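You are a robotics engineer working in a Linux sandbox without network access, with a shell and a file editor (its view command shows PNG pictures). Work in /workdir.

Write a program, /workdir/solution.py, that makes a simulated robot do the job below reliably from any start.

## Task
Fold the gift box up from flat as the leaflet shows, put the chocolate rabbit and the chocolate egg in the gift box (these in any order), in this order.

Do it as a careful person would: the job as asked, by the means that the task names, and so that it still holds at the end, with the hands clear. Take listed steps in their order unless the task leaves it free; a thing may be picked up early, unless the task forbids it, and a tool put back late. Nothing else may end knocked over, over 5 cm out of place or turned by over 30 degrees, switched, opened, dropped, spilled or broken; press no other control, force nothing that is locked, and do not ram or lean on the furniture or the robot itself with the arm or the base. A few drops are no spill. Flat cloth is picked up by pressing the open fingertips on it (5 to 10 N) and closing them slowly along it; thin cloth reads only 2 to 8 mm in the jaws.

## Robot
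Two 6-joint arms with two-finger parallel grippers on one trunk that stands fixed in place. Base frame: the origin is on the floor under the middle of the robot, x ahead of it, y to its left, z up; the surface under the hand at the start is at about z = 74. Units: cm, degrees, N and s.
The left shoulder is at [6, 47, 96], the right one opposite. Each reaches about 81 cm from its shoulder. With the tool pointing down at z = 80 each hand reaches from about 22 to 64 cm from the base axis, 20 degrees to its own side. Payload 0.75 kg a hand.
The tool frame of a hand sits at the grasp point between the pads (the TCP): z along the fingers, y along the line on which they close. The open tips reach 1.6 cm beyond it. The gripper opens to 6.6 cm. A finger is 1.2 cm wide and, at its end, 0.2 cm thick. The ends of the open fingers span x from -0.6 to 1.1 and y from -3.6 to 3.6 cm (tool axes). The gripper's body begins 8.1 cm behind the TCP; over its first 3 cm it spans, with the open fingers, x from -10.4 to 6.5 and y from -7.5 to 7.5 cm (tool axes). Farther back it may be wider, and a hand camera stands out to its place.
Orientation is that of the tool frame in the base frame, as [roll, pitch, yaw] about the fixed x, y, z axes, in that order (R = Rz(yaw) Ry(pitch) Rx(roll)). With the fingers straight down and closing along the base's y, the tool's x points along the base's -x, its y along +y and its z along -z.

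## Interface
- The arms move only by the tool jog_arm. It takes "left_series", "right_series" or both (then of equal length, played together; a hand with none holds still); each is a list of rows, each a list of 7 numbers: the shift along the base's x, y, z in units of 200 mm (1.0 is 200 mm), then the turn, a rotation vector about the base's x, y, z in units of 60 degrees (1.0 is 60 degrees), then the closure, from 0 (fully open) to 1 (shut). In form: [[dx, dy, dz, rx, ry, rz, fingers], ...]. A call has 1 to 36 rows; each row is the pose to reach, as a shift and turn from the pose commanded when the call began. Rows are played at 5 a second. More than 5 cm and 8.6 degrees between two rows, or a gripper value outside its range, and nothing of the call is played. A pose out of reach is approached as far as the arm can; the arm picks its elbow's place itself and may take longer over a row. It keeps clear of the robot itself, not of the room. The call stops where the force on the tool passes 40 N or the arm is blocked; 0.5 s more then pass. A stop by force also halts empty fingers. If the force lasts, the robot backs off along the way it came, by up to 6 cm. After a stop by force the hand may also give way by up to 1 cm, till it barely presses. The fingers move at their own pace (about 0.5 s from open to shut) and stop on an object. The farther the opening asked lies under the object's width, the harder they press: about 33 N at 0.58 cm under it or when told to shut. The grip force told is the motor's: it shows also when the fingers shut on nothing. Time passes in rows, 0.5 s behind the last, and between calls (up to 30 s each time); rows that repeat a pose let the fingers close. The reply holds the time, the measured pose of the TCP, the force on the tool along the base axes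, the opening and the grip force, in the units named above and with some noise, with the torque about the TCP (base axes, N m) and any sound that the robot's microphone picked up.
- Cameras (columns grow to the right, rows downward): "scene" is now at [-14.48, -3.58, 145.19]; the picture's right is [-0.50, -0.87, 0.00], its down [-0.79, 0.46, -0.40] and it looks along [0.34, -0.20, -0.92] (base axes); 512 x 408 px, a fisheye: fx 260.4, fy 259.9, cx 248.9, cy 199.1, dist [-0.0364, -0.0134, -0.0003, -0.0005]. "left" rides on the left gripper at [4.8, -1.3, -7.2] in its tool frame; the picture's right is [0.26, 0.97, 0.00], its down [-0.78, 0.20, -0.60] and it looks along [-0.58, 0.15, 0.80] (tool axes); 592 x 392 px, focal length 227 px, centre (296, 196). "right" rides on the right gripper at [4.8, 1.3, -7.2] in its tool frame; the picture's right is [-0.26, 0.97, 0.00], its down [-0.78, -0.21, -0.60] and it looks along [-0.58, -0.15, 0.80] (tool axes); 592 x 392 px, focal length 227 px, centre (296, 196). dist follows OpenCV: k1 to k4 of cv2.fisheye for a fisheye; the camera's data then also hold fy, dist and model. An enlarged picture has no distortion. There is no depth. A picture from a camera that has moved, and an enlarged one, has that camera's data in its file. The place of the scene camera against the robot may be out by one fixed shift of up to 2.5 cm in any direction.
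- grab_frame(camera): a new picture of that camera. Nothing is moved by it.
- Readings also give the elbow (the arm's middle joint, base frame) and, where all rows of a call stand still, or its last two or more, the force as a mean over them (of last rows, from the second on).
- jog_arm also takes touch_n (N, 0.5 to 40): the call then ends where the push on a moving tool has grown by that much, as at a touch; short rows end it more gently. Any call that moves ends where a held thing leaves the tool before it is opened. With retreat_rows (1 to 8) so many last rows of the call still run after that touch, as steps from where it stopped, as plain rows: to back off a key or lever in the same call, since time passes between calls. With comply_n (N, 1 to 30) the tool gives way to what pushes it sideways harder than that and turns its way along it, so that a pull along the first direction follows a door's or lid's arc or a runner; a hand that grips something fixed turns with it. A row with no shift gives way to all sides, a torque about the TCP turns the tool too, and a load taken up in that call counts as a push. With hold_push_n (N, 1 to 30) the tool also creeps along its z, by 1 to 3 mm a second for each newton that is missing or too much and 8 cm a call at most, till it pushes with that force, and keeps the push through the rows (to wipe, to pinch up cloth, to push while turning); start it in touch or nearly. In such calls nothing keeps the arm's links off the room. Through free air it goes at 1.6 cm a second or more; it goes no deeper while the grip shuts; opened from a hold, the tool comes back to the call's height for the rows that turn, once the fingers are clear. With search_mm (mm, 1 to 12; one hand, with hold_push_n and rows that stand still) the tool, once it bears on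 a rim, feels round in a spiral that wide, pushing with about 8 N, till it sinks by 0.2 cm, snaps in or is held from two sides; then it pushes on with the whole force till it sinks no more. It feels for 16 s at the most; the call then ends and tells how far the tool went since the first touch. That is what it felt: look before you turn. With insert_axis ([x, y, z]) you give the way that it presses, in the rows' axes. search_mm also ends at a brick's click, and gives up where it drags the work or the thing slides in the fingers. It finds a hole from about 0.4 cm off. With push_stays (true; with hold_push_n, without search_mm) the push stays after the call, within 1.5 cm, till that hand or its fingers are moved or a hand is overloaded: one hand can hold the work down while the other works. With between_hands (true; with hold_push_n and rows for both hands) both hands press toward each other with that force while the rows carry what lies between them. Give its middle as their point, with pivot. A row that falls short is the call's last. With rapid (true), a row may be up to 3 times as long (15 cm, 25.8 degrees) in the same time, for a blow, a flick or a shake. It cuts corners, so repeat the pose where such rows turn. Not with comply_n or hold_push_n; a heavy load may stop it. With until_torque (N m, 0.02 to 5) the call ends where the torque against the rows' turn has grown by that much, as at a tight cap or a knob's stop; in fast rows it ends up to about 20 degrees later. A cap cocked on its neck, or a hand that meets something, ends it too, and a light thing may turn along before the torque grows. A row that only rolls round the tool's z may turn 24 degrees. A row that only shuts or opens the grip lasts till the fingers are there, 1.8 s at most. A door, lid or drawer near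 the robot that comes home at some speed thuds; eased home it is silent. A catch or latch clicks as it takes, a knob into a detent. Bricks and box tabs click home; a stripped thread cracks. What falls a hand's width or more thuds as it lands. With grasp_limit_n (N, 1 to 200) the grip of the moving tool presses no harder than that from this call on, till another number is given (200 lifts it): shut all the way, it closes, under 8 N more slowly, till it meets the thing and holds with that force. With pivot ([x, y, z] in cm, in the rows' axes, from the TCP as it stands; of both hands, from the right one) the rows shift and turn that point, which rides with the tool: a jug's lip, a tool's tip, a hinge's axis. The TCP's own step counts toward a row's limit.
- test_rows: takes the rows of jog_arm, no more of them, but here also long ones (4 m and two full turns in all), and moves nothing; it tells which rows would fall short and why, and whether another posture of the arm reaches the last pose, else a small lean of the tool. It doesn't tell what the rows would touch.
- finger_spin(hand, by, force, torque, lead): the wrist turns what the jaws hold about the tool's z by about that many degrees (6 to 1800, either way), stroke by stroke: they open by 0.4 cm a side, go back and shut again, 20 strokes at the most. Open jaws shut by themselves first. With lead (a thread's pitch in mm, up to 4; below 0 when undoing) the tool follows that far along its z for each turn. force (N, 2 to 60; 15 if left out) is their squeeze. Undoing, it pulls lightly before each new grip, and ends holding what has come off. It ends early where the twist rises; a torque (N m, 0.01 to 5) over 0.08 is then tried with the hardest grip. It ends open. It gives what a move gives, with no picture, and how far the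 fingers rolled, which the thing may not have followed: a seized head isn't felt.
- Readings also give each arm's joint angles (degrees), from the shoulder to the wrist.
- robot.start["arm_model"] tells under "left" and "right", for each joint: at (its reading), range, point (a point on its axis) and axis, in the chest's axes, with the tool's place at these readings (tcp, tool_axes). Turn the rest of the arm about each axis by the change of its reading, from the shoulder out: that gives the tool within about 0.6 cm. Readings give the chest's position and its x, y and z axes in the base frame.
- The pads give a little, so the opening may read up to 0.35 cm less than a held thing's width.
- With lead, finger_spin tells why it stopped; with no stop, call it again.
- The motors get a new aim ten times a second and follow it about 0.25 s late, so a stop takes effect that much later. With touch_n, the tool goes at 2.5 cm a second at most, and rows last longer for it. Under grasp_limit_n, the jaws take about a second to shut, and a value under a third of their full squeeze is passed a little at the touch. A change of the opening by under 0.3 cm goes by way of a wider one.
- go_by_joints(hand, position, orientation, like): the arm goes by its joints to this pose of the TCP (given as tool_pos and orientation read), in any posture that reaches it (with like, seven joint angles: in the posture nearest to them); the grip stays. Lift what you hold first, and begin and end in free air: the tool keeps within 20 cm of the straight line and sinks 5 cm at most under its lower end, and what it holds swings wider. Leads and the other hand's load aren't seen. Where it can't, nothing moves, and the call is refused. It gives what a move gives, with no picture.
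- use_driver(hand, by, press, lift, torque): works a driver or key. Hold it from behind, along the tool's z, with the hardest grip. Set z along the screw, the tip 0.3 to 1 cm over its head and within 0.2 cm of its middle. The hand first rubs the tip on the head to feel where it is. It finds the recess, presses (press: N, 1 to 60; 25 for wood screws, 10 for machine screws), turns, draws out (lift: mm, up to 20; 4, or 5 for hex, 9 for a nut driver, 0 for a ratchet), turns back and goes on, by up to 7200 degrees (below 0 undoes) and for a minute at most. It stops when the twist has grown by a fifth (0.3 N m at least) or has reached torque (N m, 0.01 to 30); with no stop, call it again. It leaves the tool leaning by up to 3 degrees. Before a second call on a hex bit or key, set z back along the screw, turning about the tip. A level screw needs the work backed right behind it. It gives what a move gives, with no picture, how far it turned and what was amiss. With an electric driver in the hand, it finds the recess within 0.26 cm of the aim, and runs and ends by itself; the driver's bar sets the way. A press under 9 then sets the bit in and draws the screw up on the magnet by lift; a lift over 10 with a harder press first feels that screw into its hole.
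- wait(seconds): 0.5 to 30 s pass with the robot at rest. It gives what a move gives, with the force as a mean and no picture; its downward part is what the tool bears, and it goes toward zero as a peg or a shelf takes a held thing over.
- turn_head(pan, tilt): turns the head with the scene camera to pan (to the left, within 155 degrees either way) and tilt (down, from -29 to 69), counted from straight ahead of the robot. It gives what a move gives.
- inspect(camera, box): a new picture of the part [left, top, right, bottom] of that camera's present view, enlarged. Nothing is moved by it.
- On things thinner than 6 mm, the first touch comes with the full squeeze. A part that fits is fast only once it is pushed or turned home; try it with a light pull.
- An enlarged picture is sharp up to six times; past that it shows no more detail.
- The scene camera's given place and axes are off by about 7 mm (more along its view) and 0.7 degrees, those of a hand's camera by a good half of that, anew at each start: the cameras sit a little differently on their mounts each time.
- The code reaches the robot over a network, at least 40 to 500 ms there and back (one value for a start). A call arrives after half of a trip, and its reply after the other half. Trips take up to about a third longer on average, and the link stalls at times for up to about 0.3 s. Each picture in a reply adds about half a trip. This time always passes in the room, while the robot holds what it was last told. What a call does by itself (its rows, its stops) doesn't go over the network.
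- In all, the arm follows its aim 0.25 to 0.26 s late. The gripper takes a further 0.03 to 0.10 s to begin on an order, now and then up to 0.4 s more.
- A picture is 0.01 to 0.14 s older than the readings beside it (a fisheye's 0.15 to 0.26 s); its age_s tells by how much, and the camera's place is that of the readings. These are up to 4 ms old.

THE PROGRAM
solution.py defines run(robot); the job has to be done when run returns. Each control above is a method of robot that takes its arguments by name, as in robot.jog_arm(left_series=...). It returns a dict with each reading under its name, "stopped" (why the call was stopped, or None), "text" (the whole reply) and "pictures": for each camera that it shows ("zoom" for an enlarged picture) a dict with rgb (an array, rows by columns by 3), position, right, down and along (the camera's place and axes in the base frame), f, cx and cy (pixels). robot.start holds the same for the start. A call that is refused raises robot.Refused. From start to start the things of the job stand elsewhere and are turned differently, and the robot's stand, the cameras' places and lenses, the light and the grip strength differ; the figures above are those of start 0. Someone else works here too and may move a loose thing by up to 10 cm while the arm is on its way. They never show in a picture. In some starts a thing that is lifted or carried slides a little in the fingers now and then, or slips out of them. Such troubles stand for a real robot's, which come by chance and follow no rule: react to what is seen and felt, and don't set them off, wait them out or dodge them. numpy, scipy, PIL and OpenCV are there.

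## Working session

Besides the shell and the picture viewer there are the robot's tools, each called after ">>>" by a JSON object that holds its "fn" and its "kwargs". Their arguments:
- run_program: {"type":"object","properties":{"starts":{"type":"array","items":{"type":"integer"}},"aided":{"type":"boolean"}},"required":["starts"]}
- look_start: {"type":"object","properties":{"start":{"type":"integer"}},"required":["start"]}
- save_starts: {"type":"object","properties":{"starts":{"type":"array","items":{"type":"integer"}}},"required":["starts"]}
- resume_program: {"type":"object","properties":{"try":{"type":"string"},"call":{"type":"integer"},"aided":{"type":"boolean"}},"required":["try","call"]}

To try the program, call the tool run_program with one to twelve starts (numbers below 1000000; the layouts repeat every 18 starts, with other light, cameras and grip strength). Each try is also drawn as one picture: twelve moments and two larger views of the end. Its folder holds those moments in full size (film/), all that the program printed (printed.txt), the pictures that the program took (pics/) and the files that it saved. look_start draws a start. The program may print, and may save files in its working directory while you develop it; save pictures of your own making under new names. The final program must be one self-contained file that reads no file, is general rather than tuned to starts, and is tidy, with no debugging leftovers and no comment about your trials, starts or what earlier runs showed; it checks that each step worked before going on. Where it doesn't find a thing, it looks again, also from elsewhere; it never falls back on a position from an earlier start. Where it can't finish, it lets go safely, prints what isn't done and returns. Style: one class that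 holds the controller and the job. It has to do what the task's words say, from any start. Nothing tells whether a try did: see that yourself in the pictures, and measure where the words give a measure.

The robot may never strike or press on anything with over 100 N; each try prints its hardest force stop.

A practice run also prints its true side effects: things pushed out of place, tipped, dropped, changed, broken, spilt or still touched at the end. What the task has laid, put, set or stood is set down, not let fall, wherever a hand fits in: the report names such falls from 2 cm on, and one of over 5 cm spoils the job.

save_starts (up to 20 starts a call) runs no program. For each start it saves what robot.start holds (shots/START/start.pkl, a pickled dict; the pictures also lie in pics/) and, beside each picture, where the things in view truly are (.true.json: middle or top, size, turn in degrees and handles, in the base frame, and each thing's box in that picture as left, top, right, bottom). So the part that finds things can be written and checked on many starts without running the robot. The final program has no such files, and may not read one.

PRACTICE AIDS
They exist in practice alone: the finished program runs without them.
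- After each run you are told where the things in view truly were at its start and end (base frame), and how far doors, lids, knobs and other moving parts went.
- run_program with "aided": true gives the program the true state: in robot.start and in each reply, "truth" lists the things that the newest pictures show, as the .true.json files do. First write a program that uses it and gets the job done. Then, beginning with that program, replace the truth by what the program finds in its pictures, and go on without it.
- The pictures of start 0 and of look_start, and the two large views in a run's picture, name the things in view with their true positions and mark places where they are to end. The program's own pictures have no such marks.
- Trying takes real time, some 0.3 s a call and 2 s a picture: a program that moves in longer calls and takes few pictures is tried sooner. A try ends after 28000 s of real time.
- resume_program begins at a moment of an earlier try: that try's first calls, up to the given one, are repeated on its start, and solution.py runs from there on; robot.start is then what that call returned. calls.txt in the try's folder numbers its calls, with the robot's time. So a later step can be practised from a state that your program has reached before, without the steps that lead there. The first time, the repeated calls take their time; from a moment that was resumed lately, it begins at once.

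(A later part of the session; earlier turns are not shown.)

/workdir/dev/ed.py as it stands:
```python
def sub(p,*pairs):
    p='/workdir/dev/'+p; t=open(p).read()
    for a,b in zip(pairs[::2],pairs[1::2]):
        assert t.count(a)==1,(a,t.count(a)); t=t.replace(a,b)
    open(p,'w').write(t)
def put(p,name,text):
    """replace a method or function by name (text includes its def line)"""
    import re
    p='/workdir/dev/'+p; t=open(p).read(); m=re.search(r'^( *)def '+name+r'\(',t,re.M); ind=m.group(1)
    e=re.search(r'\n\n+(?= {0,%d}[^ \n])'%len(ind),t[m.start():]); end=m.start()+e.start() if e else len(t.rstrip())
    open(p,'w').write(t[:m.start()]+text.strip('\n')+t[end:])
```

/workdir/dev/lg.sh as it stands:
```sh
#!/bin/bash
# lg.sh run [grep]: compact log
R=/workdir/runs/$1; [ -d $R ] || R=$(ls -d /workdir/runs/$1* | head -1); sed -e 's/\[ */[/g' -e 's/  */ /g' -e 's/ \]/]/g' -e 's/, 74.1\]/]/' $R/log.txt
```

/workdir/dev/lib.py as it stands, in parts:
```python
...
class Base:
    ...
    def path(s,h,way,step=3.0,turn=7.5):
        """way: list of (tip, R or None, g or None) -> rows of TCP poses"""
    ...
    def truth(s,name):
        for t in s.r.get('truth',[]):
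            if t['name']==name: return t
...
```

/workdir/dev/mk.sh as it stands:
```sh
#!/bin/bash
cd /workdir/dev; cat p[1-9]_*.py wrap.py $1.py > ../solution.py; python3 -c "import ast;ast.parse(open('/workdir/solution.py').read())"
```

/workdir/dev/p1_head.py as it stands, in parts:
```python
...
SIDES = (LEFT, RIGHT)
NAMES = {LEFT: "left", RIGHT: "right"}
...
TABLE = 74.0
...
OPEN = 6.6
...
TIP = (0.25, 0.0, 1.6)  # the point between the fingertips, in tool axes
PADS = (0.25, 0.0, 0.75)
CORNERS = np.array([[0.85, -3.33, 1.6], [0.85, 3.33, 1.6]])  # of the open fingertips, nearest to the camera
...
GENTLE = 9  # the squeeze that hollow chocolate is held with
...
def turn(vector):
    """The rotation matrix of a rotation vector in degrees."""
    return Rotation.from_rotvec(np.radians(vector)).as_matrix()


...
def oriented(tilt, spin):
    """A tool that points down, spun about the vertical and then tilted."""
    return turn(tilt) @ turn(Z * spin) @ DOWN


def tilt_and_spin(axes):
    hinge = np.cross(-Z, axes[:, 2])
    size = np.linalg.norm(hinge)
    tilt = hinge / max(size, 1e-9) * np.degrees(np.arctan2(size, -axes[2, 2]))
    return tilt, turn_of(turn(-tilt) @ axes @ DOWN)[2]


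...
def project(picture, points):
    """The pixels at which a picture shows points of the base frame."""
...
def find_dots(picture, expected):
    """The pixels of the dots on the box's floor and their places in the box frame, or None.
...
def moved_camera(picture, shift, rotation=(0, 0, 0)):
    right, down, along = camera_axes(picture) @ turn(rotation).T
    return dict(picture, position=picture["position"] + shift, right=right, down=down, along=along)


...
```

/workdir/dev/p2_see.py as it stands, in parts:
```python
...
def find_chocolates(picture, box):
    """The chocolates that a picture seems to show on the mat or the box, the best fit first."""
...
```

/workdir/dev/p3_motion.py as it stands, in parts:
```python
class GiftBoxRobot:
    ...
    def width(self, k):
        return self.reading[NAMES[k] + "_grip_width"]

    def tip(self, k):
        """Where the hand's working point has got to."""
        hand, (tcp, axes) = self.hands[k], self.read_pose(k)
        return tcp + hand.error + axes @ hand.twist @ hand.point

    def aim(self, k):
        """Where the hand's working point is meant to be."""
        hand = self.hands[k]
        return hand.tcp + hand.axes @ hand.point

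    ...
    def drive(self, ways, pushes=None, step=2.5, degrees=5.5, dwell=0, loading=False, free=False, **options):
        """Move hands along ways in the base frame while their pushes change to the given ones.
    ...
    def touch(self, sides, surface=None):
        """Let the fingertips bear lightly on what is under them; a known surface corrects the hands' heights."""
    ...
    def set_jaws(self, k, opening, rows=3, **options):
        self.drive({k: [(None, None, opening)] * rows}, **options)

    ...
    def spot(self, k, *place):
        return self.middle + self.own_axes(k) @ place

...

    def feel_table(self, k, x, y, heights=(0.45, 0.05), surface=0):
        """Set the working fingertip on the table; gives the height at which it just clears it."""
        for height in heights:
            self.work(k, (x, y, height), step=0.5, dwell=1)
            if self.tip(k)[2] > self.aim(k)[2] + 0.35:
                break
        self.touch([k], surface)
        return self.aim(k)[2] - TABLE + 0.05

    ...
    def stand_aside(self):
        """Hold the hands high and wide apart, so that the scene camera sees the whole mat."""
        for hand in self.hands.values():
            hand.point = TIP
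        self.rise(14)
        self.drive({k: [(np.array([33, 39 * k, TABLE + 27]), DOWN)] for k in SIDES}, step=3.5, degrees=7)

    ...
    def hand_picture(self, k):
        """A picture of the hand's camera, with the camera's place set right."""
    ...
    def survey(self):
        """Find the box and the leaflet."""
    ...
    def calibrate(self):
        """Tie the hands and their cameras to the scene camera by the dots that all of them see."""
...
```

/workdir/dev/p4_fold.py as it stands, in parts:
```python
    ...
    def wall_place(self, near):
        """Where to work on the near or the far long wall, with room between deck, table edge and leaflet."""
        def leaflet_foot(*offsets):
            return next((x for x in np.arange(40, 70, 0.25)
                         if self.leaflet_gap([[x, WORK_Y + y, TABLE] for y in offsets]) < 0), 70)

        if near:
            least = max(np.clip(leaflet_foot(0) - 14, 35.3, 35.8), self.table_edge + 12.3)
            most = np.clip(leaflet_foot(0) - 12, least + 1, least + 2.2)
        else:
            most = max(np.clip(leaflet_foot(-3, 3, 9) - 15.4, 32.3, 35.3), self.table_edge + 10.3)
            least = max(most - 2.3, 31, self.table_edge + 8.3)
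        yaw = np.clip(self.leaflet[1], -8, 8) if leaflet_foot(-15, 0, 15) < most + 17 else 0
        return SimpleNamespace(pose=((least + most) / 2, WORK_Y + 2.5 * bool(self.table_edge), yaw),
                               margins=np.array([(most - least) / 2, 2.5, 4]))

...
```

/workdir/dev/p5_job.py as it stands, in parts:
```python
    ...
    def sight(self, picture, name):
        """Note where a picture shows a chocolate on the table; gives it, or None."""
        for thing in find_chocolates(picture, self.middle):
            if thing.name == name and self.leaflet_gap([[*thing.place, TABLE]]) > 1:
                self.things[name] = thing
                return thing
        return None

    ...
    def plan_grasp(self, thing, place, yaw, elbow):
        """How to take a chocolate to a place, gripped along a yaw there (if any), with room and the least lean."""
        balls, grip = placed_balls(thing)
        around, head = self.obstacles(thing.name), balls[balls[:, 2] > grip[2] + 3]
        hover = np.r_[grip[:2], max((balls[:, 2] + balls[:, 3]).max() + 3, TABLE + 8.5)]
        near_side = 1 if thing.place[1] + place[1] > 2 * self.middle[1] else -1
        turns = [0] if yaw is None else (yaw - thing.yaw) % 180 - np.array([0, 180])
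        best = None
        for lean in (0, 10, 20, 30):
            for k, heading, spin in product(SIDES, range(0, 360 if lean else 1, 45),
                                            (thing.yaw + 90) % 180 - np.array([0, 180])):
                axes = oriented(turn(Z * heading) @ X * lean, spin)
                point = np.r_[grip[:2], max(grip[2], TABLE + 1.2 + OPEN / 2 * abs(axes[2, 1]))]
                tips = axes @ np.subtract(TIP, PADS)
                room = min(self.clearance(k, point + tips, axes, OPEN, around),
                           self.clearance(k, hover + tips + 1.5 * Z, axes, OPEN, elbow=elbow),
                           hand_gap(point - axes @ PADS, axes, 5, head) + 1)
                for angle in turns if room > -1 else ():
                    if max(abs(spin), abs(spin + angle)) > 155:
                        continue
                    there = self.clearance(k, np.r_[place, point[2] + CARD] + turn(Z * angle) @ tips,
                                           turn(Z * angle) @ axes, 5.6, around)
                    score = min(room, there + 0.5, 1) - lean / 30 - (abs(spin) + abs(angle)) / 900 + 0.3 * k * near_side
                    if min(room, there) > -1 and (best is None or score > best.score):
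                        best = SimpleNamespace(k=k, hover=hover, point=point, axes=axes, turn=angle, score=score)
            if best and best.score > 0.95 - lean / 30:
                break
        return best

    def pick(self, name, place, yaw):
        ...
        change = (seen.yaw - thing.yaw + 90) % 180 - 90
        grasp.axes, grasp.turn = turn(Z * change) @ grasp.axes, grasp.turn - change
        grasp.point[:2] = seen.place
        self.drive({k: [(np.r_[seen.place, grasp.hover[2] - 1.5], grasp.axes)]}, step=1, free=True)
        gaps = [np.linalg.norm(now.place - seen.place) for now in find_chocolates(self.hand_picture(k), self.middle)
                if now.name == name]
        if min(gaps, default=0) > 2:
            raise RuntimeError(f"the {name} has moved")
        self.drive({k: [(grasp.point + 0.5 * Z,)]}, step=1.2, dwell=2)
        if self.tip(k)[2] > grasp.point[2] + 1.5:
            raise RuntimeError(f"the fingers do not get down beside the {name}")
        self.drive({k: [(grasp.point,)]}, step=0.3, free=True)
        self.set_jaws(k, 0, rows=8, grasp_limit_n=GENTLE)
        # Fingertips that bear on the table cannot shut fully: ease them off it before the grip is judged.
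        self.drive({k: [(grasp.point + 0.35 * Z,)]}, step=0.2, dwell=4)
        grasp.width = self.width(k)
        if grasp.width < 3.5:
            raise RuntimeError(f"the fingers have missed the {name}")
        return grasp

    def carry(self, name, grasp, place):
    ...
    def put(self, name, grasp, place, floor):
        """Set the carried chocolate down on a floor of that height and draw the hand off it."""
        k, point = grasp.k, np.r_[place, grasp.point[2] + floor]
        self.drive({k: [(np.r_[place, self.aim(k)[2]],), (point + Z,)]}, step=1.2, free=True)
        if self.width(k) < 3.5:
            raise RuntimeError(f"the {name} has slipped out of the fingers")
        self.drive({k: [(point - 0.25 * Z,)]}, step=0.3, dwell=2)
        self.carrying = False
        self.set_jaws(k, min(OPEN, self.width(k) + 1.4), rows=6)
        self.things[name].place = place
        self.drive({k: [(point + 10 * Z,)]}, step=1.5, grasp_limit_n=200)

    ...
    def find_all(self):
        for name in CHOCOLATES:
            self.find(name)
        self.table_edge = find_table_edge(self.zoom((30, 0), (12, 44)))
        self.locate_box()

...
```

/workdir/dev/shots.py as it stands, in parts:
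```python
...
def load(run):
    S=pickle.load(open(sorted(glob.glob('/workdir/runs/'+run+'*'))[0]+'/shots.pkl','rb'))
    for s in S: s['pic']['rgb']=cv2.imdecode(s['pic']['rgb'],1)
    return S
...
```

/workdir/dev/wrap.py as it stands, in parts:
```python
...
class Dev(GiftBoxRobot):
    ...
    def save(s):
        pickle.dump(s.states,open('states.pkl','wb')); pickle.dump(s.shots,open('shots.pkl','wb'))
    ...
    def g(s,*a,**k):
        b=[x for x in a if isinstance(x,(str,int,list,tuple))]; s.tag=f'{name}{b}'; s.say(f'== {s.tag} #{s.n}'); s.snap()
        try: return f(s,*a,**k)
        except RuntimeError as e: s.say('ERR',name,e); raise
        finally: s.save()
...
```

```bash
cd /workdir; cat > dev/e24.py <<'E'

def run(robot):
    s=Dev(robot)
    try:
        s.survey(); s.calibrate(); s.find_all()
        for off,dz,force in ((0,0,9),(0.7,0,9),(-0.7,0,9),(0,0.6,9),(1.2,0,9),(-1.2,0,9),(0,1.0,9),(0.7,0.6,9),(-0.7,0.6,9),(1.2,0,16),(-1.2,0,16),(0,1.0,16),(0,0,16)):
            th=s.things['egg']; g=s.plan_grasp(th,th.place,None,38); k=s.worker=g.k; s.hands[k].point=PADS
            s.drive({k:[(g.hover+Z,g.axes,OPEN),(g.hover,)]},step=3.5,degrees=7,free=True)
            th=s.sight(s.hand_picture(k),'egg'); g=s.plan_grasp(th,th.place,None,38)
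            p=g.point+turn(Z*th.yaw)@Y*off+Z*dz
            s.drive({k:[(np.r_[p[:2],g.hover[2]-1.5],g.axes)]},step=1,free=True)
            s.drive({k:[(p+0.5*Z,)]},step=1.2,dwell=2); s.drive({k:[(p,)]},step=0.3,free=True)
            s.set_jaws(k,0,rows=8,grasp_limit_n=force); w=[s.width(k)]; z0=s.tip(k)[2]-TABLE; s.carrying=True
            try:
                s.drive({k:[(p+0.35*Z,)]},step=0.2,dwell=4); w.append(s.width(k))
                s.drive({k:[(p+1.2*Z,)]},step=1,dwell=1); w.append(s.width(k))
                s.drive({k:[(p+1.2*Z+4*Y,),(p+1.2*Z,)]},dwell=10); w.append(s.width(k))
                rel=(np.array(s.truth['chocolate egg']['centre'])-s.tip(k))@turn(Z*th.yaw)
                s.drive({k:[(p,)]},step=0.4,dwell=1)
            except RuntimeError as e: w.append('lost'); rel=None
            print(off,dz,force,'z%.1f'%z0,w,rel)
            s.set_jaws(k,OPEN,rows=5,grasp_limit_n=200); s.carrying=False; s.drive({k:[(p+7*Z,)]})
    finally: s.save()
E
dev/mk.sh e24; cat > /tmp/cal.py <<'E'
import sys; sys.path.insert(0,'/workdir/dev')
exec(''.join(open('/workdir/dev/'+f).read() for f in ['p1_head.py','p2_see.py','p3_motion.py','p4_fold.py','p5_job.py','wrap.py']))
np.set_printoptions(precision=2)
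for r in sys.argv[1:]:
    sh=pickle.load(open(f'/workdir/runs/{r}/shots.pkl','rb')); st=pickle.load(open(f'/workdir/runs/{r}/states.pkl','rb')); d=pickle.loads(st[max(st)])
    for k in SIDES:
        o=f'{r[-3:]} {k:2d} turn{d["hands"][k].mount_turn.round(1)}'
        for x in sh:
            if x['kind']==NAMES[k] and x['tag'].startswith('calib'):
                p=dict(x['pic']); p['rgb']=cv2.imdecode(p['rgb'],1); f=find_dots(p,x['middle'])
                if f is None: continue
                px,dots=f[0],x['middle']+f[1]@turn(Z*x['yaw']).T
                fit=least_squares(lambda v:(project(moved_camera(p,v[:3],v[3:]),dots)-px).ravel(),np.zeros(6),loss='soft_l1',f_scale=.5)
                tcp,ax=x['poses'][k]; arm=tcp+ax@TIP-p['position']
                o+=f' s{tilt_and_spin(ax)[1]:.0f}{fit.x[:3]+turn(fit.x[3:])@arm-arm-ax@d["hands"][k].mount}'
        print(o)
E
python3 /tmp/cal.py 100_start135 096_start117 100_start134 100_start132 100_start138 096_start112 096_start113 096_start110; dev/lg.sh 100_start135 | grep -B4 "== raise_wall\[-1" | cut -c1-120 | head -8;  python3 -c "
import pickle
for r in ('100_start135','100_start132'):
    st=pickle.load(open(f'/workdir/runs/{r}/states.pkl','rb')); d=pickle.loads(st[max(st)]); print(d['table_edge'],d['leaflet'])"
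```

```text
135  1 turn[ 0.1 -0.1 -3.9] s90[ 0.21 -1.28  0.5 ] s0[ 0.11 -1.22  0.48] s-90[ 0.15 -1.2   0.48]
135 -1 turn[ 0.6 -1.7 -4.8] s-90[-0.66 -1.12 -0.24] s0[-0.51 -0.96 -0.17] s90[-0.51 -0.83  0.03]
#127 look [41. 6.6] -0.6 scale 0.994 err [-0.2 -0.6] 0.4 
 folds w7 w15 e0 e0 f0 f0 e0 e15 e15 e0
#128 egg r0 [59. -42.7] y97 m0.06 true [59.6, -42.6] -170.0
#128 rabbit r0 [36.4 40.1] y141 m0.20 true [36.7, 40.9] 140.0
== raise_wall[-1] #128
--
#153 look [41. 6.6] -0.6 scale 0.995 err [-0.2 -0.6] 0.4 
 folds w7 w13 e0 e0 f0 f0 e0 e15 e15 e0
27.5 (array([66.11024691, -6.42275345, 74.        ]), np.float64(7.0))
27.75 (array([66.54859071,  7.01072411, 74.        ]), np.float64(5.0))Traceback (most recent call last):
  File "/tmp/cal.py", line 5, in <module>
    sh=pickle.load(open(f'/workdir/runs/{r}/shots.pkl','rb')); st=pickle.load(open(f'/workdir/runs/{r}/states.pkl','rb')); d=pickle.loads(st[max(st)])
                   ~~~~^^^^^^^^^^^^^^^^^^^^^^^^^^^^^^^^^^^^^
FileNotFoundError: [Errno 2] No such file or directory: '/workdir/runs/096_start117/shots.pkl'
```

>>> {"fn": "run_program", "kwargs": {"starts": [112,134], "aided": true}}

```text
start 112: the program ran to its end; ended at 345 s after 172 calls; force stops 0; side effects: none; picture: runs/101_start112/film.png
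truly, at the start (base frame, cm): gift box middle [32.4, -12.6, 74.1], turned -84.0 degrees; chocolate rabbit middle [29.6, 19.2, 77.9], turned 104.0 degrees; gift box inside top [32.8, -12.6, 74.3], turned -84.0 degrees; chocolate egg middle [32.8, -35.3, 75.5], turned -23.0 degrees; gift box left inner wall middle [30.5, 4.4, 74.1], turned to 0.0 degrees (shut 90.0, open 0.0); gift box left wall top middle [30.8, 1.8, 74.1], turned to 0.0 degrees (shut 90.0, open 0.0); gift box left back ear middle [39.5, -0.1, 74.1], turned to 0.0 degrees (shut 90.0, open 0.0); gift box left outer wall middle [31.1, -0.9, 74.1], turned to 0.0 degrees (shut 90.0, open 0.0); leaflet middle [57.3, -1.2, 87.3], turned -92.0 degrees; gift box left front ear middle [22.7, -1.9, 74.1], turned to 0.0 degrees (shut 90.0, open 0.0); gift box back wall middle [40.9, -11.7, 74.1], turned to -0.0 degrees (shut 90.0, open 0.0); gift box right inner wall middle [34.3, -29.7, 74.1], turned to 0.0 degrees (shut 90.0, open 0.0); gift box right wall top middle [34.0, -27.0, 74.1], turned to 0.0 degrees (shut 90.0, open 0.0); gift box front wall middle [23.9, -13.6, 74.1], turned to 0.0 degrees (shut 90.0, open 0.0); gift box right outer wall middle [33.7, -24.3, 74.1], turned to 0.0 degrees (shut 90.0, open 0.0); gift box right back ear middle [42.1, -23.3, 74.1], turned to 0.0 degrees (shut 90.0, open 0.0)
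truly, at the end (base frame, cm): gift box middle [32.4, -12.6, 74.1], turned -84.0 degrees; chocolate rabbit middle [29.6, 19.2, 77.9], turned 104.0 degrees; gift box inside top [32.8, -12.6, 74.3], turned -84.0 degrees; chocolate egg middle [41.2, -44.9, 75.5], turned -68.0 degrees; gift box right inner wall middle [34.3, -29.7, 74.1], turned to 0.0 degrees (shut 90.0, open 0.0); gift box right wall top middle [34.0, -27.0, 74.1], turned to 0.0 degrees (shut 90.0, open 0.0); gift box right back ear middle [42.1, -23.3, 74.1], turned to 0.0 degrees (shut 90.0, open 0.0); gift box right outer wall middle [33.7, -24.3, 74.1], turned to 0.0 degrees (shut 90.0, open 0.0); gift box right front ear middle [25.3, -25.2, 74.1], turned to 0.0 degrees (shut 90.0, open 0.0); glue stick middle [66.8, -58.5, 78.8], turned -70.0 degrees; gift box back wall middle [40.9, -11.7, 74.1], turned to -0.0 degrees (shut 90.0, open 0.0); gift box front wall middle [23.9, -13.6, 74.1], turned to 0.0 degrees (shut 90.0, open 0.0)
truly, parts that move: gift box left inner wall turns from 90 (shut) to 0 (open) degrees: 0 at the start, 0 to 0 on the way, 0 at the end; gift box left wall top turns from 90 (shut) to 0 (open) degrees: 0 at the start, 0 to 0 on the way, 0 at the end; gift box left back ear turns from 90 (shut) to 0 (open) degrees: 0 at the start, 0 to 0 on the way, 0 at the end; gift box left outer wall turns from 90 (shut) to 0 (open) degrees: 0 at the start, 0 to 0 on the way, 0 at the end; gift box left front ear turns from 90 (shut) to 0 (open) degrees: 0 at the start, 0 to 0 on the way, 0 at the end; gift box back wall turns from 90 (shut) to 0 (open) degrees: -0 at the start, -0 to -0 on the way, -0 at the end; gift box right inner wall turns from 90 (shut) to 0 (open) degrees: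 0 at the start, 0 to 0 on the way, 0 at the end; gift box right wall top turns from 90 (shut) to 0 (open) degrees: 0 at the start, 0 to 0 on the way, 0 at the end
0 0 9 z1.2 [4.58, 4.58, 4.58, 4.58] [0.3 1.2 0.4]
0.7 0 9 z1.1 [4.59, 4.59, 4.59, 4.59] [0.2 0.5 0.4]
-0.7 0 9 z1.1 [4.09, 'lost'] None
0 0.6 9 z1.7 [4.29, 2.72, 'lost'] None
1.2 0 9 z1.1 [4.63, 4.6, 4.6, 4.6] [0.2 0.4 0.4]
-1.2 0 9 z1.2 [0.0, 0.0, 0.0, 0.0] [ 0.4  3.6 -1.3]
0 1.0 9 z2.1 [3.87, 'lost'] None
0.7 0.6 9 z1.7 [4.4, 3.04, 'lost'] None
-0.7 0.6 9 z1.7 [4.17, 'lost'] None
1.2 0 16 z1.3 [4.49, 4.33, 0.06, 'lost'] None
-1.2 0 16 z1.0 [1.24, 0.02, 0.02, 0.02] [ 1.5  4.5 -1.3]
0 1.0 16 z2.2 [3.8, 'lost'] None
0 0 16 z1.1 [4.47, 4.47, 4.47, 4.47] [0.2 1.3 0.4]

start 134: the program ran to its end; ended at 308 s after 169 calls; force stops 0; side effects: none; picture: runs/101_start134/film.png
truly, at the start (base frame, cm): gift box middle [36.4, -4.1, 74.1], turned 53.0 degrees; chocolate rabbit middle [59.9, 17.3, 77.9], turned -30.0 degrees; gift box inside top [36.1, -3.9, 74.3], turned 53.0 degrees; chocolate egg middle [49.4, -38.0, 75.5], turned -99.0 degrees; boxwood ball middle [39.5, 83.0, 78.6], turned -90.0 degrees; gift box left outer wall middle [29.3, -13.5, 74.1], turned to 0.0 degrees (shut 90.0, open 0.0); gift box left wall top middle [27.7, -15.7, 74.1], turned to 0.0 degrees (shut 90.0, open 0.0); gift box left front ear middle [36.1, -18.5, 74.1], turned to 0.0 degrees (shut 90.0, open 0.0); gift box left inner wall middle [26.1, -17.8, 74.1], turned to 0.0 degrees (shut 90.0, open 0.0); boxwood ball middle [44.7, 83.0, 78.6], turned -90.0 degrees; gift box left back ear middle [22.6, -8.4, 74.1], turned to 0.0 degrees (shut 90.0, open 0.0); wooden egg middle [30.3, 80.0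, 76.4], turned -90.0 degrees; boxwood ball middle [49.9, 83.0, 78.6], turned -90.0 degrees; gift box front wall middle [43.2, -9.2, 74.1], turned to 0.0 degrees (shut 90.0, open 0.0); gift box back wall middle [29.6, 1.1, 74.1], turned to 0.0 degrees (shut 90.0, open 0.0); wooden carrot middle [39.5, 89.0, 78.5], turned -90.0 degrees
truly, at the end (base frame, cm): gift box middle [36.4, -4.1, 74.1], turned 53.0 degrees; chocolate rabbit middle [59.9, 17.3, 77.9], turned -30.0 degrees; gift box inside top [36.1, -3.9, 74.3], turned 53.0 degrees; chocolate egg middle [50.2, -27.9, 75.5], turned -135.0 degrees; gift box left front ear middle [36.1, -18.5, 74.1], turned to 0.0 degrees (shut 90.0, open 0.0); gift box front wall middle [43.2, -9.2, 74.1], turned to 0.0 degrees (shut 90.0, open 0.0); leaflet middle [70.0, -10.6, 87.3], turned -87.0 degrees; gift box left outer wall middle [29.3, -13.5, 74.1], turned to 0.0 degrees (shut 90.0, open 0.0); gift box left wall top middle [27.7, -15.7, 74.1], turned to 0.0 degrees (shut 90.0, open 0.0); gift box left inner wall middle [26.1, -17.8, 74.1], turned to 0.0 degrees (shut 90.0, open 0.0); gift box right front ear middle [50.2, 0.2, 74.1], turned to 0.0 degrees (shut 90.0, open 0.0); gift box right outer wall middle [43.5, 5.3, 74.1], turned to 0.0 degrees (shut 90.0, open 0.0); gift box left back ear middle [22.6, -8.4, 74.1], turned to 0.0 degrees (shut 90.0, open 0.0); gift box back wall middle [29.6, 1.1, 74.1], turned to 0.0 degrees (shut 90.0, open 0.0); gift box right wall top middle [45.1, 7.5, 74.1], turned to 0.0 degrees (shut 90.0, open 0.0); gift box right inner wall middle [46.7, 9.6, 74.1], turned to 0.0 degrees (shut 90.0, open 0.0)
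truly, parts that move: gift box left outer wall turns from 90 (shut) to 0 (open) degrees: 0 at the start, 0 to 0 on the way, 0 at the end; gift box left wall top turns from 90 (shut) to 0 (open) degrees: 0 at the start, 0 to 0 on the way, 0 at the end; gift box left front ear turns from 90 (shut) to 0 (open) degrees: 0 at the start, 0 to 0 on the way, 0 at the end; gift box left inner wall turns from 90 (shut) to 0 (open) degrees: 0 at the start, 0 to 0 on the way, 0 at the end; gift box left back ear turns from 90 (shut) to 0 (open) degrees: 0 at the start, 0 to 0 on the way, 0 at the end; gift box front wall turns from 90 (shut) to 0 (open) degrees: 0 at the start, 0 to 0 on the way, 0 at the end; gift box back wall turns from 90 (shut) to 0 (open) degrees: 0 at the start, 0 to 0 on the way, 0 at the end; gift box right back ear turns from 90 (shut) to 0 (open) degrees: 0 at the start, 0 to 0 on the way, 0 at the end
0 0 9 z1.1 [4.56, 4.56, 4.56, 4.56] [ 0.1 -0.3  0.5]
0.7 0 9 z1.1 [4.13, 'lost'] None
-0.7 0 9 z1.1 [4.59, 4.59, 4.59, 4.59] [0.2 0.3 0.3]
0 0.6 9 z1.8 [4.28, 3.82, 'lost'] None
1.2 0 9 z1.1 [3.86, 'lost'] None
-1.2 0 9 z1.3 [4.58, 4.44, 4.44, 4.44] [-0.  1. -0.]
0 1.0 9 z2.2 [3.99, 'lost'] None
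0.7 0.6 9 z1.8 [3.93, 'lost'] None
-0.7 0.6 9 z1.8 [4.36, 3.07, 'lost'] None
1.2 0 16 z1.1 [1.58, 0.01, 0.01, 0.01] [ 1.  -5.  -1.2]
-1.2 0 16 z1.3 [4.45, 4.36, 4.26, 4.26] [-0.   0.9 -0.1]
0 1.0 16 z2.1 [3.93, 'lost'] None
0 0 16 z1.3 [4.36, 4.36, 4.36, 4.36] [ 0.1 -0.1  0.2]
```

```bash
cd /workdir; cat > /tmp/eg.py <<'E'
import sys; sys.path.insert(0,'/workdir/dev')
exec(''.join(open('/workdir/dev/'+f).read() for f in ['p1_head.py','p2_see.py','p3_motion.py','p4_fold.py','p5_job.py','wrap.py']))
np.set_printoptions(precision=2)
import os
for r in sys.argv[1:]:
    if not os.path.exists(f'/workdir/runs/{r}/shots.pkl'): print(r,'none'); continue
    sh=pickle.load(open(f'/workdir/runs/{r}/shots.pkl','rb')); st=pickle.load(open(f'/workdir/runs/{r}/states.pkl','rb'))
    c=0
    for x in sh:
        if x['kind']!='zoom' and x['n']>30 and c<5:
            d=pickle.loads(st[x['n']]); k=1 if x['kind']=='left' else -1; h=d['hands'][k]
            p=dict(x['pic']); p['rgb']=cv2.imdecode(p['rgb'],1)
            tcp,ax=x['poses'][k]; ax=ax@h.twist; pad=tcp+h.error+ax@PADS
            for t in find_chocolates(p,x['middle']):
                if np.linalg.norm(t.place-pad[:2])>4: continue
                T=x['truth'].get('chocolate '+t.name); c+=1
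                print(r[-3:],x['n'],k,t.name,'z%.1f'%(pad[2]-74),'spin%.0f'%tilt_and_spin(ax)[1],'est-pad',(np.r_[t.place-pad[:2],0]@ax)[:2],'true-est',(np.r_[T['centre'][:2]-t.place,0]@ax)[:2],'narrow x %.1f'%((turn(Z*t.yaw)@Y)@ax[:,0]),'m%.2f'%t.misfit,h.mount_turn.round(1),h.mount)
E
python3 /tmp/eg.py 098_start112 101_start112 101_start134 100_start132 100_start134 100_start135 100_start138; python3 /tmp/cal.py 100_start134 100_start132 100_start138 101_start112
```

```text
112 531 -1 egg z8.2 spin-19 est-pad [-0.35 -0.12] true-est [-0.94 -0.57] narrow x -1.0 m0.05 [ 0.7 -0.3 -2.5] [-0.38  0.01  0.42]
112 533 -1 egg z6.9 spin-22 est-pad [-0.28 -0.07] true-est [-0.95 -0.52] narrow x -1.0 m0.05 [ 0.7 -0.3 -2.5] [-0.38  0.01  0.42]
112 536 -1 egg z1.2 spin-22 est-pad [-0.32 -0.17] true-est [-0.86 -0.35] narrow x -1.0 m0.11 [ 0.7 -0.3 -2.5] [-0.38  0.01  0.42]
112 35 -1 egg z8.5 spin-25 est-pad [ 0.33 -0.11] true-est [-1.06 -0.48] narrow x -1.0 m0.04 [ 0.8 -0.3 -2.5] [-0.37 -0.    0.43]
112 47 -1 egg z8.5 spin-27 est-pad [-0.11  0.11] true-est [-1.08 -0.36] narrow x -1.0 m0.05 [ 0.8 -0.3 -2.5] [-0.37 -0.    0.43]
112 59 -1 egg z8.5 spin-28 est-pad [-0.07 -0.12] true-est [-1.13 -0.45] narrow x -1.0 m0.05 [ 0.8 -0.3 -2.5] [-0.37 -0.    0.43]
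112 68 -1 egg z8.2 spin-26 est-pad [-1.79  0.39] true-est [-1.27 -0.36] narrow x -1.0 m0.06 [ 0.8 -0.3 -2.5] [-0.37 -0.    0.43]
112 78 -1 egg z8.3 spin-30 est-pad [-2.19  0.47] true-est [-1.29 -0.41] narrow x -1.0 m0.06 [ 0.8 -0.3 -2.5] [-0.37 -0.    0.43]
134 34 -1 egg z8.5 spin81 est-pad [ 0.62 -0.64] true-est [-0.13 -0.18] narrow x 1.0 m0.04 [ 0.3  0.  -0.3] [0.15 0.32 0.27]
134 46 -1 egg z8.3 spin82 est-pad [-0.01  0.51] true-est [-0.17 -0.06] narrow x 1.0 m0.05 [ 0.3  0.  -0.3] [0.15 0.32 0.27]
134 55 -1 egg z8.3 spin82 est-pad [-2.53 -0.  ] true-est [-0.35 -0.07] narrow x 1.0 m0.04 [ 0.3  0.  -0.3] [0.15 0.32 0.27]
134 67 -1 egg z8.7 spin79 est-pad [0.16 0.47] true-est [-0.2  -0.11] narrow x 1.0 m0.04 [ 0.3  0.  -0.3] [0.15 0.32 0.27]
134 77 -1 egg z8.3 spin77 est-pad [-0.25  0.01] true-est [-0.18 -0.09] narrow x 1.0 m0.05 [ 0.3  0.  -0.3] [0.15 0.32 0.27]
132 38 1 rabbit z10.4 spin-51 est-pad [-0.11  0.68] true-est [ 0.03 -0.39] narrow x 1.0 m0.16 [ 0.7  0.9 -2.1] [-0.6  -0.11  0.59]
132 40 1 rabbit z8.9 spin-57 est-pad [-0.27 -0.01] true-est [-0.01 -0.3 ] narrow x 1.0 m0.16 [ 0.7  0.9 -2.1] [-0.6  -0.11  0.59]
132 519 -1 egg z8.4 spin31 est-pad [-0.19 -0.4 ] true-est [-0.23 -0.03] narrow x 1.0 m0.04 [ 0.2  0.1 -1. ] [ 0.29  0.01 -0.54]
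132 521 -1 egg z7.0 spin28 est-pad [-0.17 -0.04] true-est [-0.24 -0.05] narrow x 1.0 m0.04 [ 0.2  0.1 -1. ] [ 0.29  0.01 -0.54]
132 542 1 rabbit z10.6 spin-43 est-pad [-0.04  0.56] true-est [-0.08 -0.47] narrow x 1.0 m0.14 [ 0.7  0.9 -2.1] [-0.6  -0.11  0.59]
134 37 1 rabbit z11.4 spin59 est-pad [-0.   -0.31] true-est [-0.2  -0.01] narrow x -0.9 m0.08 [-0.8 -0.8  1.9] [-0.21 -0.12  0.05]
134 39 1 rabbit z9.4 spin61 est-pad [ 0.05 -0.11] true-est [-0.13  0.01] narrow x -0.9 m0.08 [-0.8 -0.8  1.9] [-0.21 -0.12  0.05]
134 532 -1 egg z8.3 spin80 est-pad [ 0.76 -0.95] true-est [-0.14 -0.22] narrow x 1.0 m0.04 [ 0.4 -0.  -0.3] [0.14 0.31 0.26]
134 534 -1 egg z7.0 spin82 est-pad [-0.05  0.09] true-est [-0.19 -0.12] narrow x 1.0 m0.04 [ 0.4 -0.  -0.3] [0.14 0.31 0.26]
134 562 1 rabbit z10.9 spin58 est-pad [0.56 0.02] true-est [-0.75  0.04] narrow x -1.0 m0.09 [-0.8 -0.8  1.9] [-0.21 -0.12  0.05]
135 38 1 rabbit z10.6 spin51 est-pad [-0.87 -0.71] true-est [0.33 0.77] narrow x 1.0 m0.11 [ 0.1 -0.1 -3.9] [-0.15  0.27 -0.21]
135 40 1 rabbit z9.3 spin55 est-pad [0.29 0.1 ] true-est [0.14 0.81] narrow x 1.0 m0.10 [ 0.1 -0.1 -3.9] [-0.15  0.27 -0.21]
135 643 -1 egg z8.4 spin11 est-pad [0.06 0.52] true-est [-0.97 -0.48] narrow x 1.0 m0.04 [ 0.6 -1.7 -4.8] [ 0.05 -0.13 -0.05]
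135 645 -1 egg z7.3 spin10 est-pad [ 0.31 -0.11] true-est [-0.97 -0.35] narrow x 1.0 m0.04 [ 0.6 -1.7 -4.8] [ 0.05 -0.13 -0.05]
135 666 1 rabbit z10.6 spin49 est-pad [-1.1 -0.4] true-est [0.49 0.46] narrow x 1.0 m0.12 [ 0.1 -0.1 -3.9] [-0.15  0.27 -0.21]
138 37 -1 egg z8.6 spin62 est-pad [ 1.63 -0.98] true-est [-1.14  0.9 ] narrow x 0.9 m0.06 [-0.5  0.2  1.9] [0.14 0.35 0.15]
138 39 -1 egg z7.0 spin46 est-pad [0.14 0.24] true-est [-1.03  0.91] narrow x 1.0 m0.05 [-0.5  0.2  1.9] [0.14 0.35 0.15]
138 58 -1 egg z8.3 spin88 est-pad [ 1.9  -0.22] true-est [-1.42  0.44] narrow x 0.8 m0.06 [-0.5  0.2  1.9] [0.14 0.35 0.15]
138 62 -1 egg z8.5 spin51 est-pad [-0.14  0.43] true-est [-0.8   0.97] narrow x 1.0 m0.03 [-0.5  0.2  1.9] [0.14 0.35 0.15]
138 64 -1 egg z6.9 spin45 est-pad [-0.08  0.27] true-est [-0.64  0.86] narrow x 1.0 m0.04 [-0.5  0.2  1.9] [0.14 0.35 0.15]
134  1 turn[-0.8 -0.8  1.9] s90[ 0.74 -0.83 -0.39] s0[ 0.67 -0.78 -0.43] s-90[ 0.67 -0.88 -0.36]
134 -1 turn[ 0.4 -0.  -0.3] s-90[ 0.84 -1.17 -0.31] s-0[ 0.91 -1.   -0.23] s90[ 1.   -1.03 -0.22]
132  1 turn[ 0.7  0.9 -2.1] s90[-1.25  0.38  0.52] s-0[-1.35  0.31  0.58] s-90[-1.24  0.33  0.7 ]
132 -1 turn[ 0.2  0.1 -1. ] s-90[-1.61  0.03 -0.  ] s0[-1.6  -0.   -0.06] s90[-1.53  0.12  0.03]
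138  1 turn[-0.3  0.3  0.2] s90[0.02 0.58 0.03] s0[ 0.01  0.69 -0.03] s-90[0.06 0.53 0.03]
138 -1 turn[-0.5  0.2  1.9] s-90[ 0.15 -0.31  0.31] s-0[ 0.05 -0.1   0.42] s90[ 0.06 -0.25  0.38]
112  1 turn[ 0.2 -0.9  2.4] s90[ 0.2  -0.89 -0.16] s-0[ 0.02 -1.08 -0.08] s-90[ 0.05 -1.08  0.05]
112 -1 turn[ 0.8 -0.3 -2.5] s-90[ 0.27 -0.42 -0.37] s0[ 0.16 -0.31 -0.3 ] s90[ 0.16 -0.25 -0.19]
```

```bash
cd /workdir; python3 - <<'E'
import sys; sys.path.insert(0,'dev')
from ed import *
sub('p1_head.py','PADS = (0.25, 0.0, 0.75)','PADS = (0.8, 0.0, 0.4)  # where they hold a chocolate best')
put('p3_motion.py','feel_table','''
    def sink(self, k, point, heights):
        """Lower the working point from one height over a point to the next, until something bears the hand."""
        for height in heights:
            self.drive({k: [(point + height * Z,)]}, step=0.5, dwell=1)
            if self.tip(k)[2] > self.aim(k)[2] + 0.35:
                break

    def feel_table(self, k, x, y, heights=(0.45, 0.05), surface=0):
        """Set the working fingertip on the table; gives the height at which it just clears it."""
        self.sink(k, self.spot(k, x, y, 0), heights)
        self.touch([k], surface)
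        return self.aim(k)[2] - TABLE + 0.05
''')
sub('p5_job.py','''            for k, heading, spin in product(SIDES, range(0, 360 if lean else 1, 45),
                                            (thing.yaw + 90) % 180 - np.array([0, 180])):
                axes = oriented(turn(Z * heading) @ X * lean, spin)
                point = np.r_[grip[:2], max(grip[2], TABLE + 1.2 + OPEN / 2 * abs(axes[2, 1]))]
''','''            for k, heading, spin in product(SIDES, range(0, 360 if lean else 1, 30),
                                            (thing.yaw + 90) % 180 - np.array([0, 180])):
                axes = oriented(turn(Z * (spin + heading)) @ X * lean, spin)
                uneven = OPEN / 2 * abs(axes[2, 1])  # how much lower one fingertip is than their middle
                point = np.r_[grip[:2], TABLE + 1.2 + uneven]
''',
'''                    score = min(room, there + 0.5, 1) - lean / 30 - (abs(spin) + abs(angle)) / 900 + 0.3 * k * near_side
''','''                    score = (min(room, there + 0.5, 1) - lean / 30 - uneven - (abs(spin) + abs(angle)) / 900
                             + 0.3 * k * near_side)
''',
'''        self.drive({k: [(grasp.point + 0.5 * Z,)]}, step=1.2, dwell=2)
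        if self.tip(k)[2] > grasp.point[2] + 1.5:
            raise RuntimeError(f"the fingers do not get down beside the {name}")
        self.drive({k: [(grasp.point,)]}, step=0.3, free=True)
        self.set_jaws(k, 0, rows=8, grasp_limit_n=GENTLE)
        # Fingertips that bear on the table cannot shut fully: ease them off it before the grip is judged.
        self.drive({k: [(grasp.point + 0.35 * Z,)]}, step=0.2, dwell=4)
        grasp.width = self.width(k)
        if grasp.width < 3.5:
            raise RuntimeError(f"the fingers have missed the {name}")
        return grasp
''','''        self.grip(name, grasp)
        return grasp

    def grip(self, name, grasp):
        """Shut the fingers on a chocolate with their tips grazing the table: higher up, it is squeezed out."""
        k = grasp.k
        self.drive({k: [(grasp.point + 1.2 * Z,)]}, step=1.2, free=True)
        if self.tip(k)[2] > grasp.point[2] + 2:
            raise RuntimeError(f"the fingers do not get down beside the {name}")
        self.sink(k, grasp.point, (0.6, 0.25, -0.1, -0.45))
        self.touch([k])
        self.drive({k: [(None,)] * 2}, {k: -0.5 * Z}, loading=True)
        self.set_jaws(k, 0, rows=10, grasp_limit_n=GENTLE)
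        self.drive({k: [(self.aim(k) + 0.3 * Z,)]}, {k: np.zeros(3)}, step=0.15, dwell=4)
        grasp.width = self.width(k)
        if grasp.width < 3.5:
            raise RuntimeError(f"the fingers have missed the {name}")
''',
'''        self.drive({k: [(point - 0.25 * Z,)]}, step=0.3, dwell=2)
        self.carrying = False
''','''        self.sink(k, point, (0.55, 0.2, -0.15))
        self.carrying = False
''')
sub('p4_fold.py','''self.table_edge + 12.3)
''','''self.table_edge + 12.3,
                        min(self.table_edge + 13.5, leaflet_foot(0) - 14))
''')
E
cat > dev/e24.py <<'E'

def run(robot):
    s=Dev(robot)
    try:
        s.survey(); s.calibrate(); s.find_all()
        for name,flip,offs in (('egg',0,(0,0.6,-0.6,1.0,-1.0)),('egg',1,(0,0.6,-0.6,1.0,-1.0)),('rabbit',0,(0,0.7,-0.7,1.2,-1.2))):
          s.stand_aside()
          for off in offs:
            th=s.things[name]; g=s.plan_grasp(th,th.place,None,30); k=s.worker=g.k; s.hands[k].point=PADS
            def axes(th):
                sp=(th.yaw+180)%180-90
                if flip: sp=sp-180*np.sign(sp)
                return oriented(0*X,np.clip(sp,-150,150))
            s.drive({k:[(g.hover+4*Z,axes(th),OPEN),(g.hover,)]},step=3.5,degrees=7,free=True)
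            th=s.sight(s.hand_picture(k),name); g.axes=axes(th)
            p=g.point=np.r_[th.place,TABLE+1.2]+g.axes@X*off
            s.drive({k:[(np.r_[p[:2],g.hover[2]-1.5],g.axes)]},step=1,free=True)
            w=[]; n0=s.n; rel=None
            try:
                s.grip(name,g); w=[s.width(k)]; s.carrying=True; z0=s.aim(k)[2]-TABLE-0.3; ex=(s.tip(k)-p)@g.axes@X; w.append('z%.1f ex%.1f'%(z0,ex))
                s.drive({k:[(p+1.2*Z,)]},step=1,dwell=1); w.append(s.width(k))
                s.drive({k:[(p+1.2*Z+3*X,),(p+1.2*Z,)]},dwell=15); w.append(s.width(k))
                T=s.truth['chocolate '+name]; rel=(np.array(T['centre'])-s.tip(k))@g.axes,T['tilt']
                s.sink(k,p,(0.55,0.2,-0.15))
            except RuntimeError as e: w.append('lost')
            print(name,k,'spin%.0f'%tilt_and_spin(g.axes)[1],'narrow%.0f'%((turn(Z*th.yaw)@Y)@g.axes[:,0]),off,w,rel)
            s.set_jaws(k,OPEN,rows=5,grasp_limit_n=200); s.carrying=False; s.drive({k:[(p+9*Z,)]},{k:np.zeros(3)})
    finally: s.save()
E
dev/mk.sh e24
```

```text
(no output)
```

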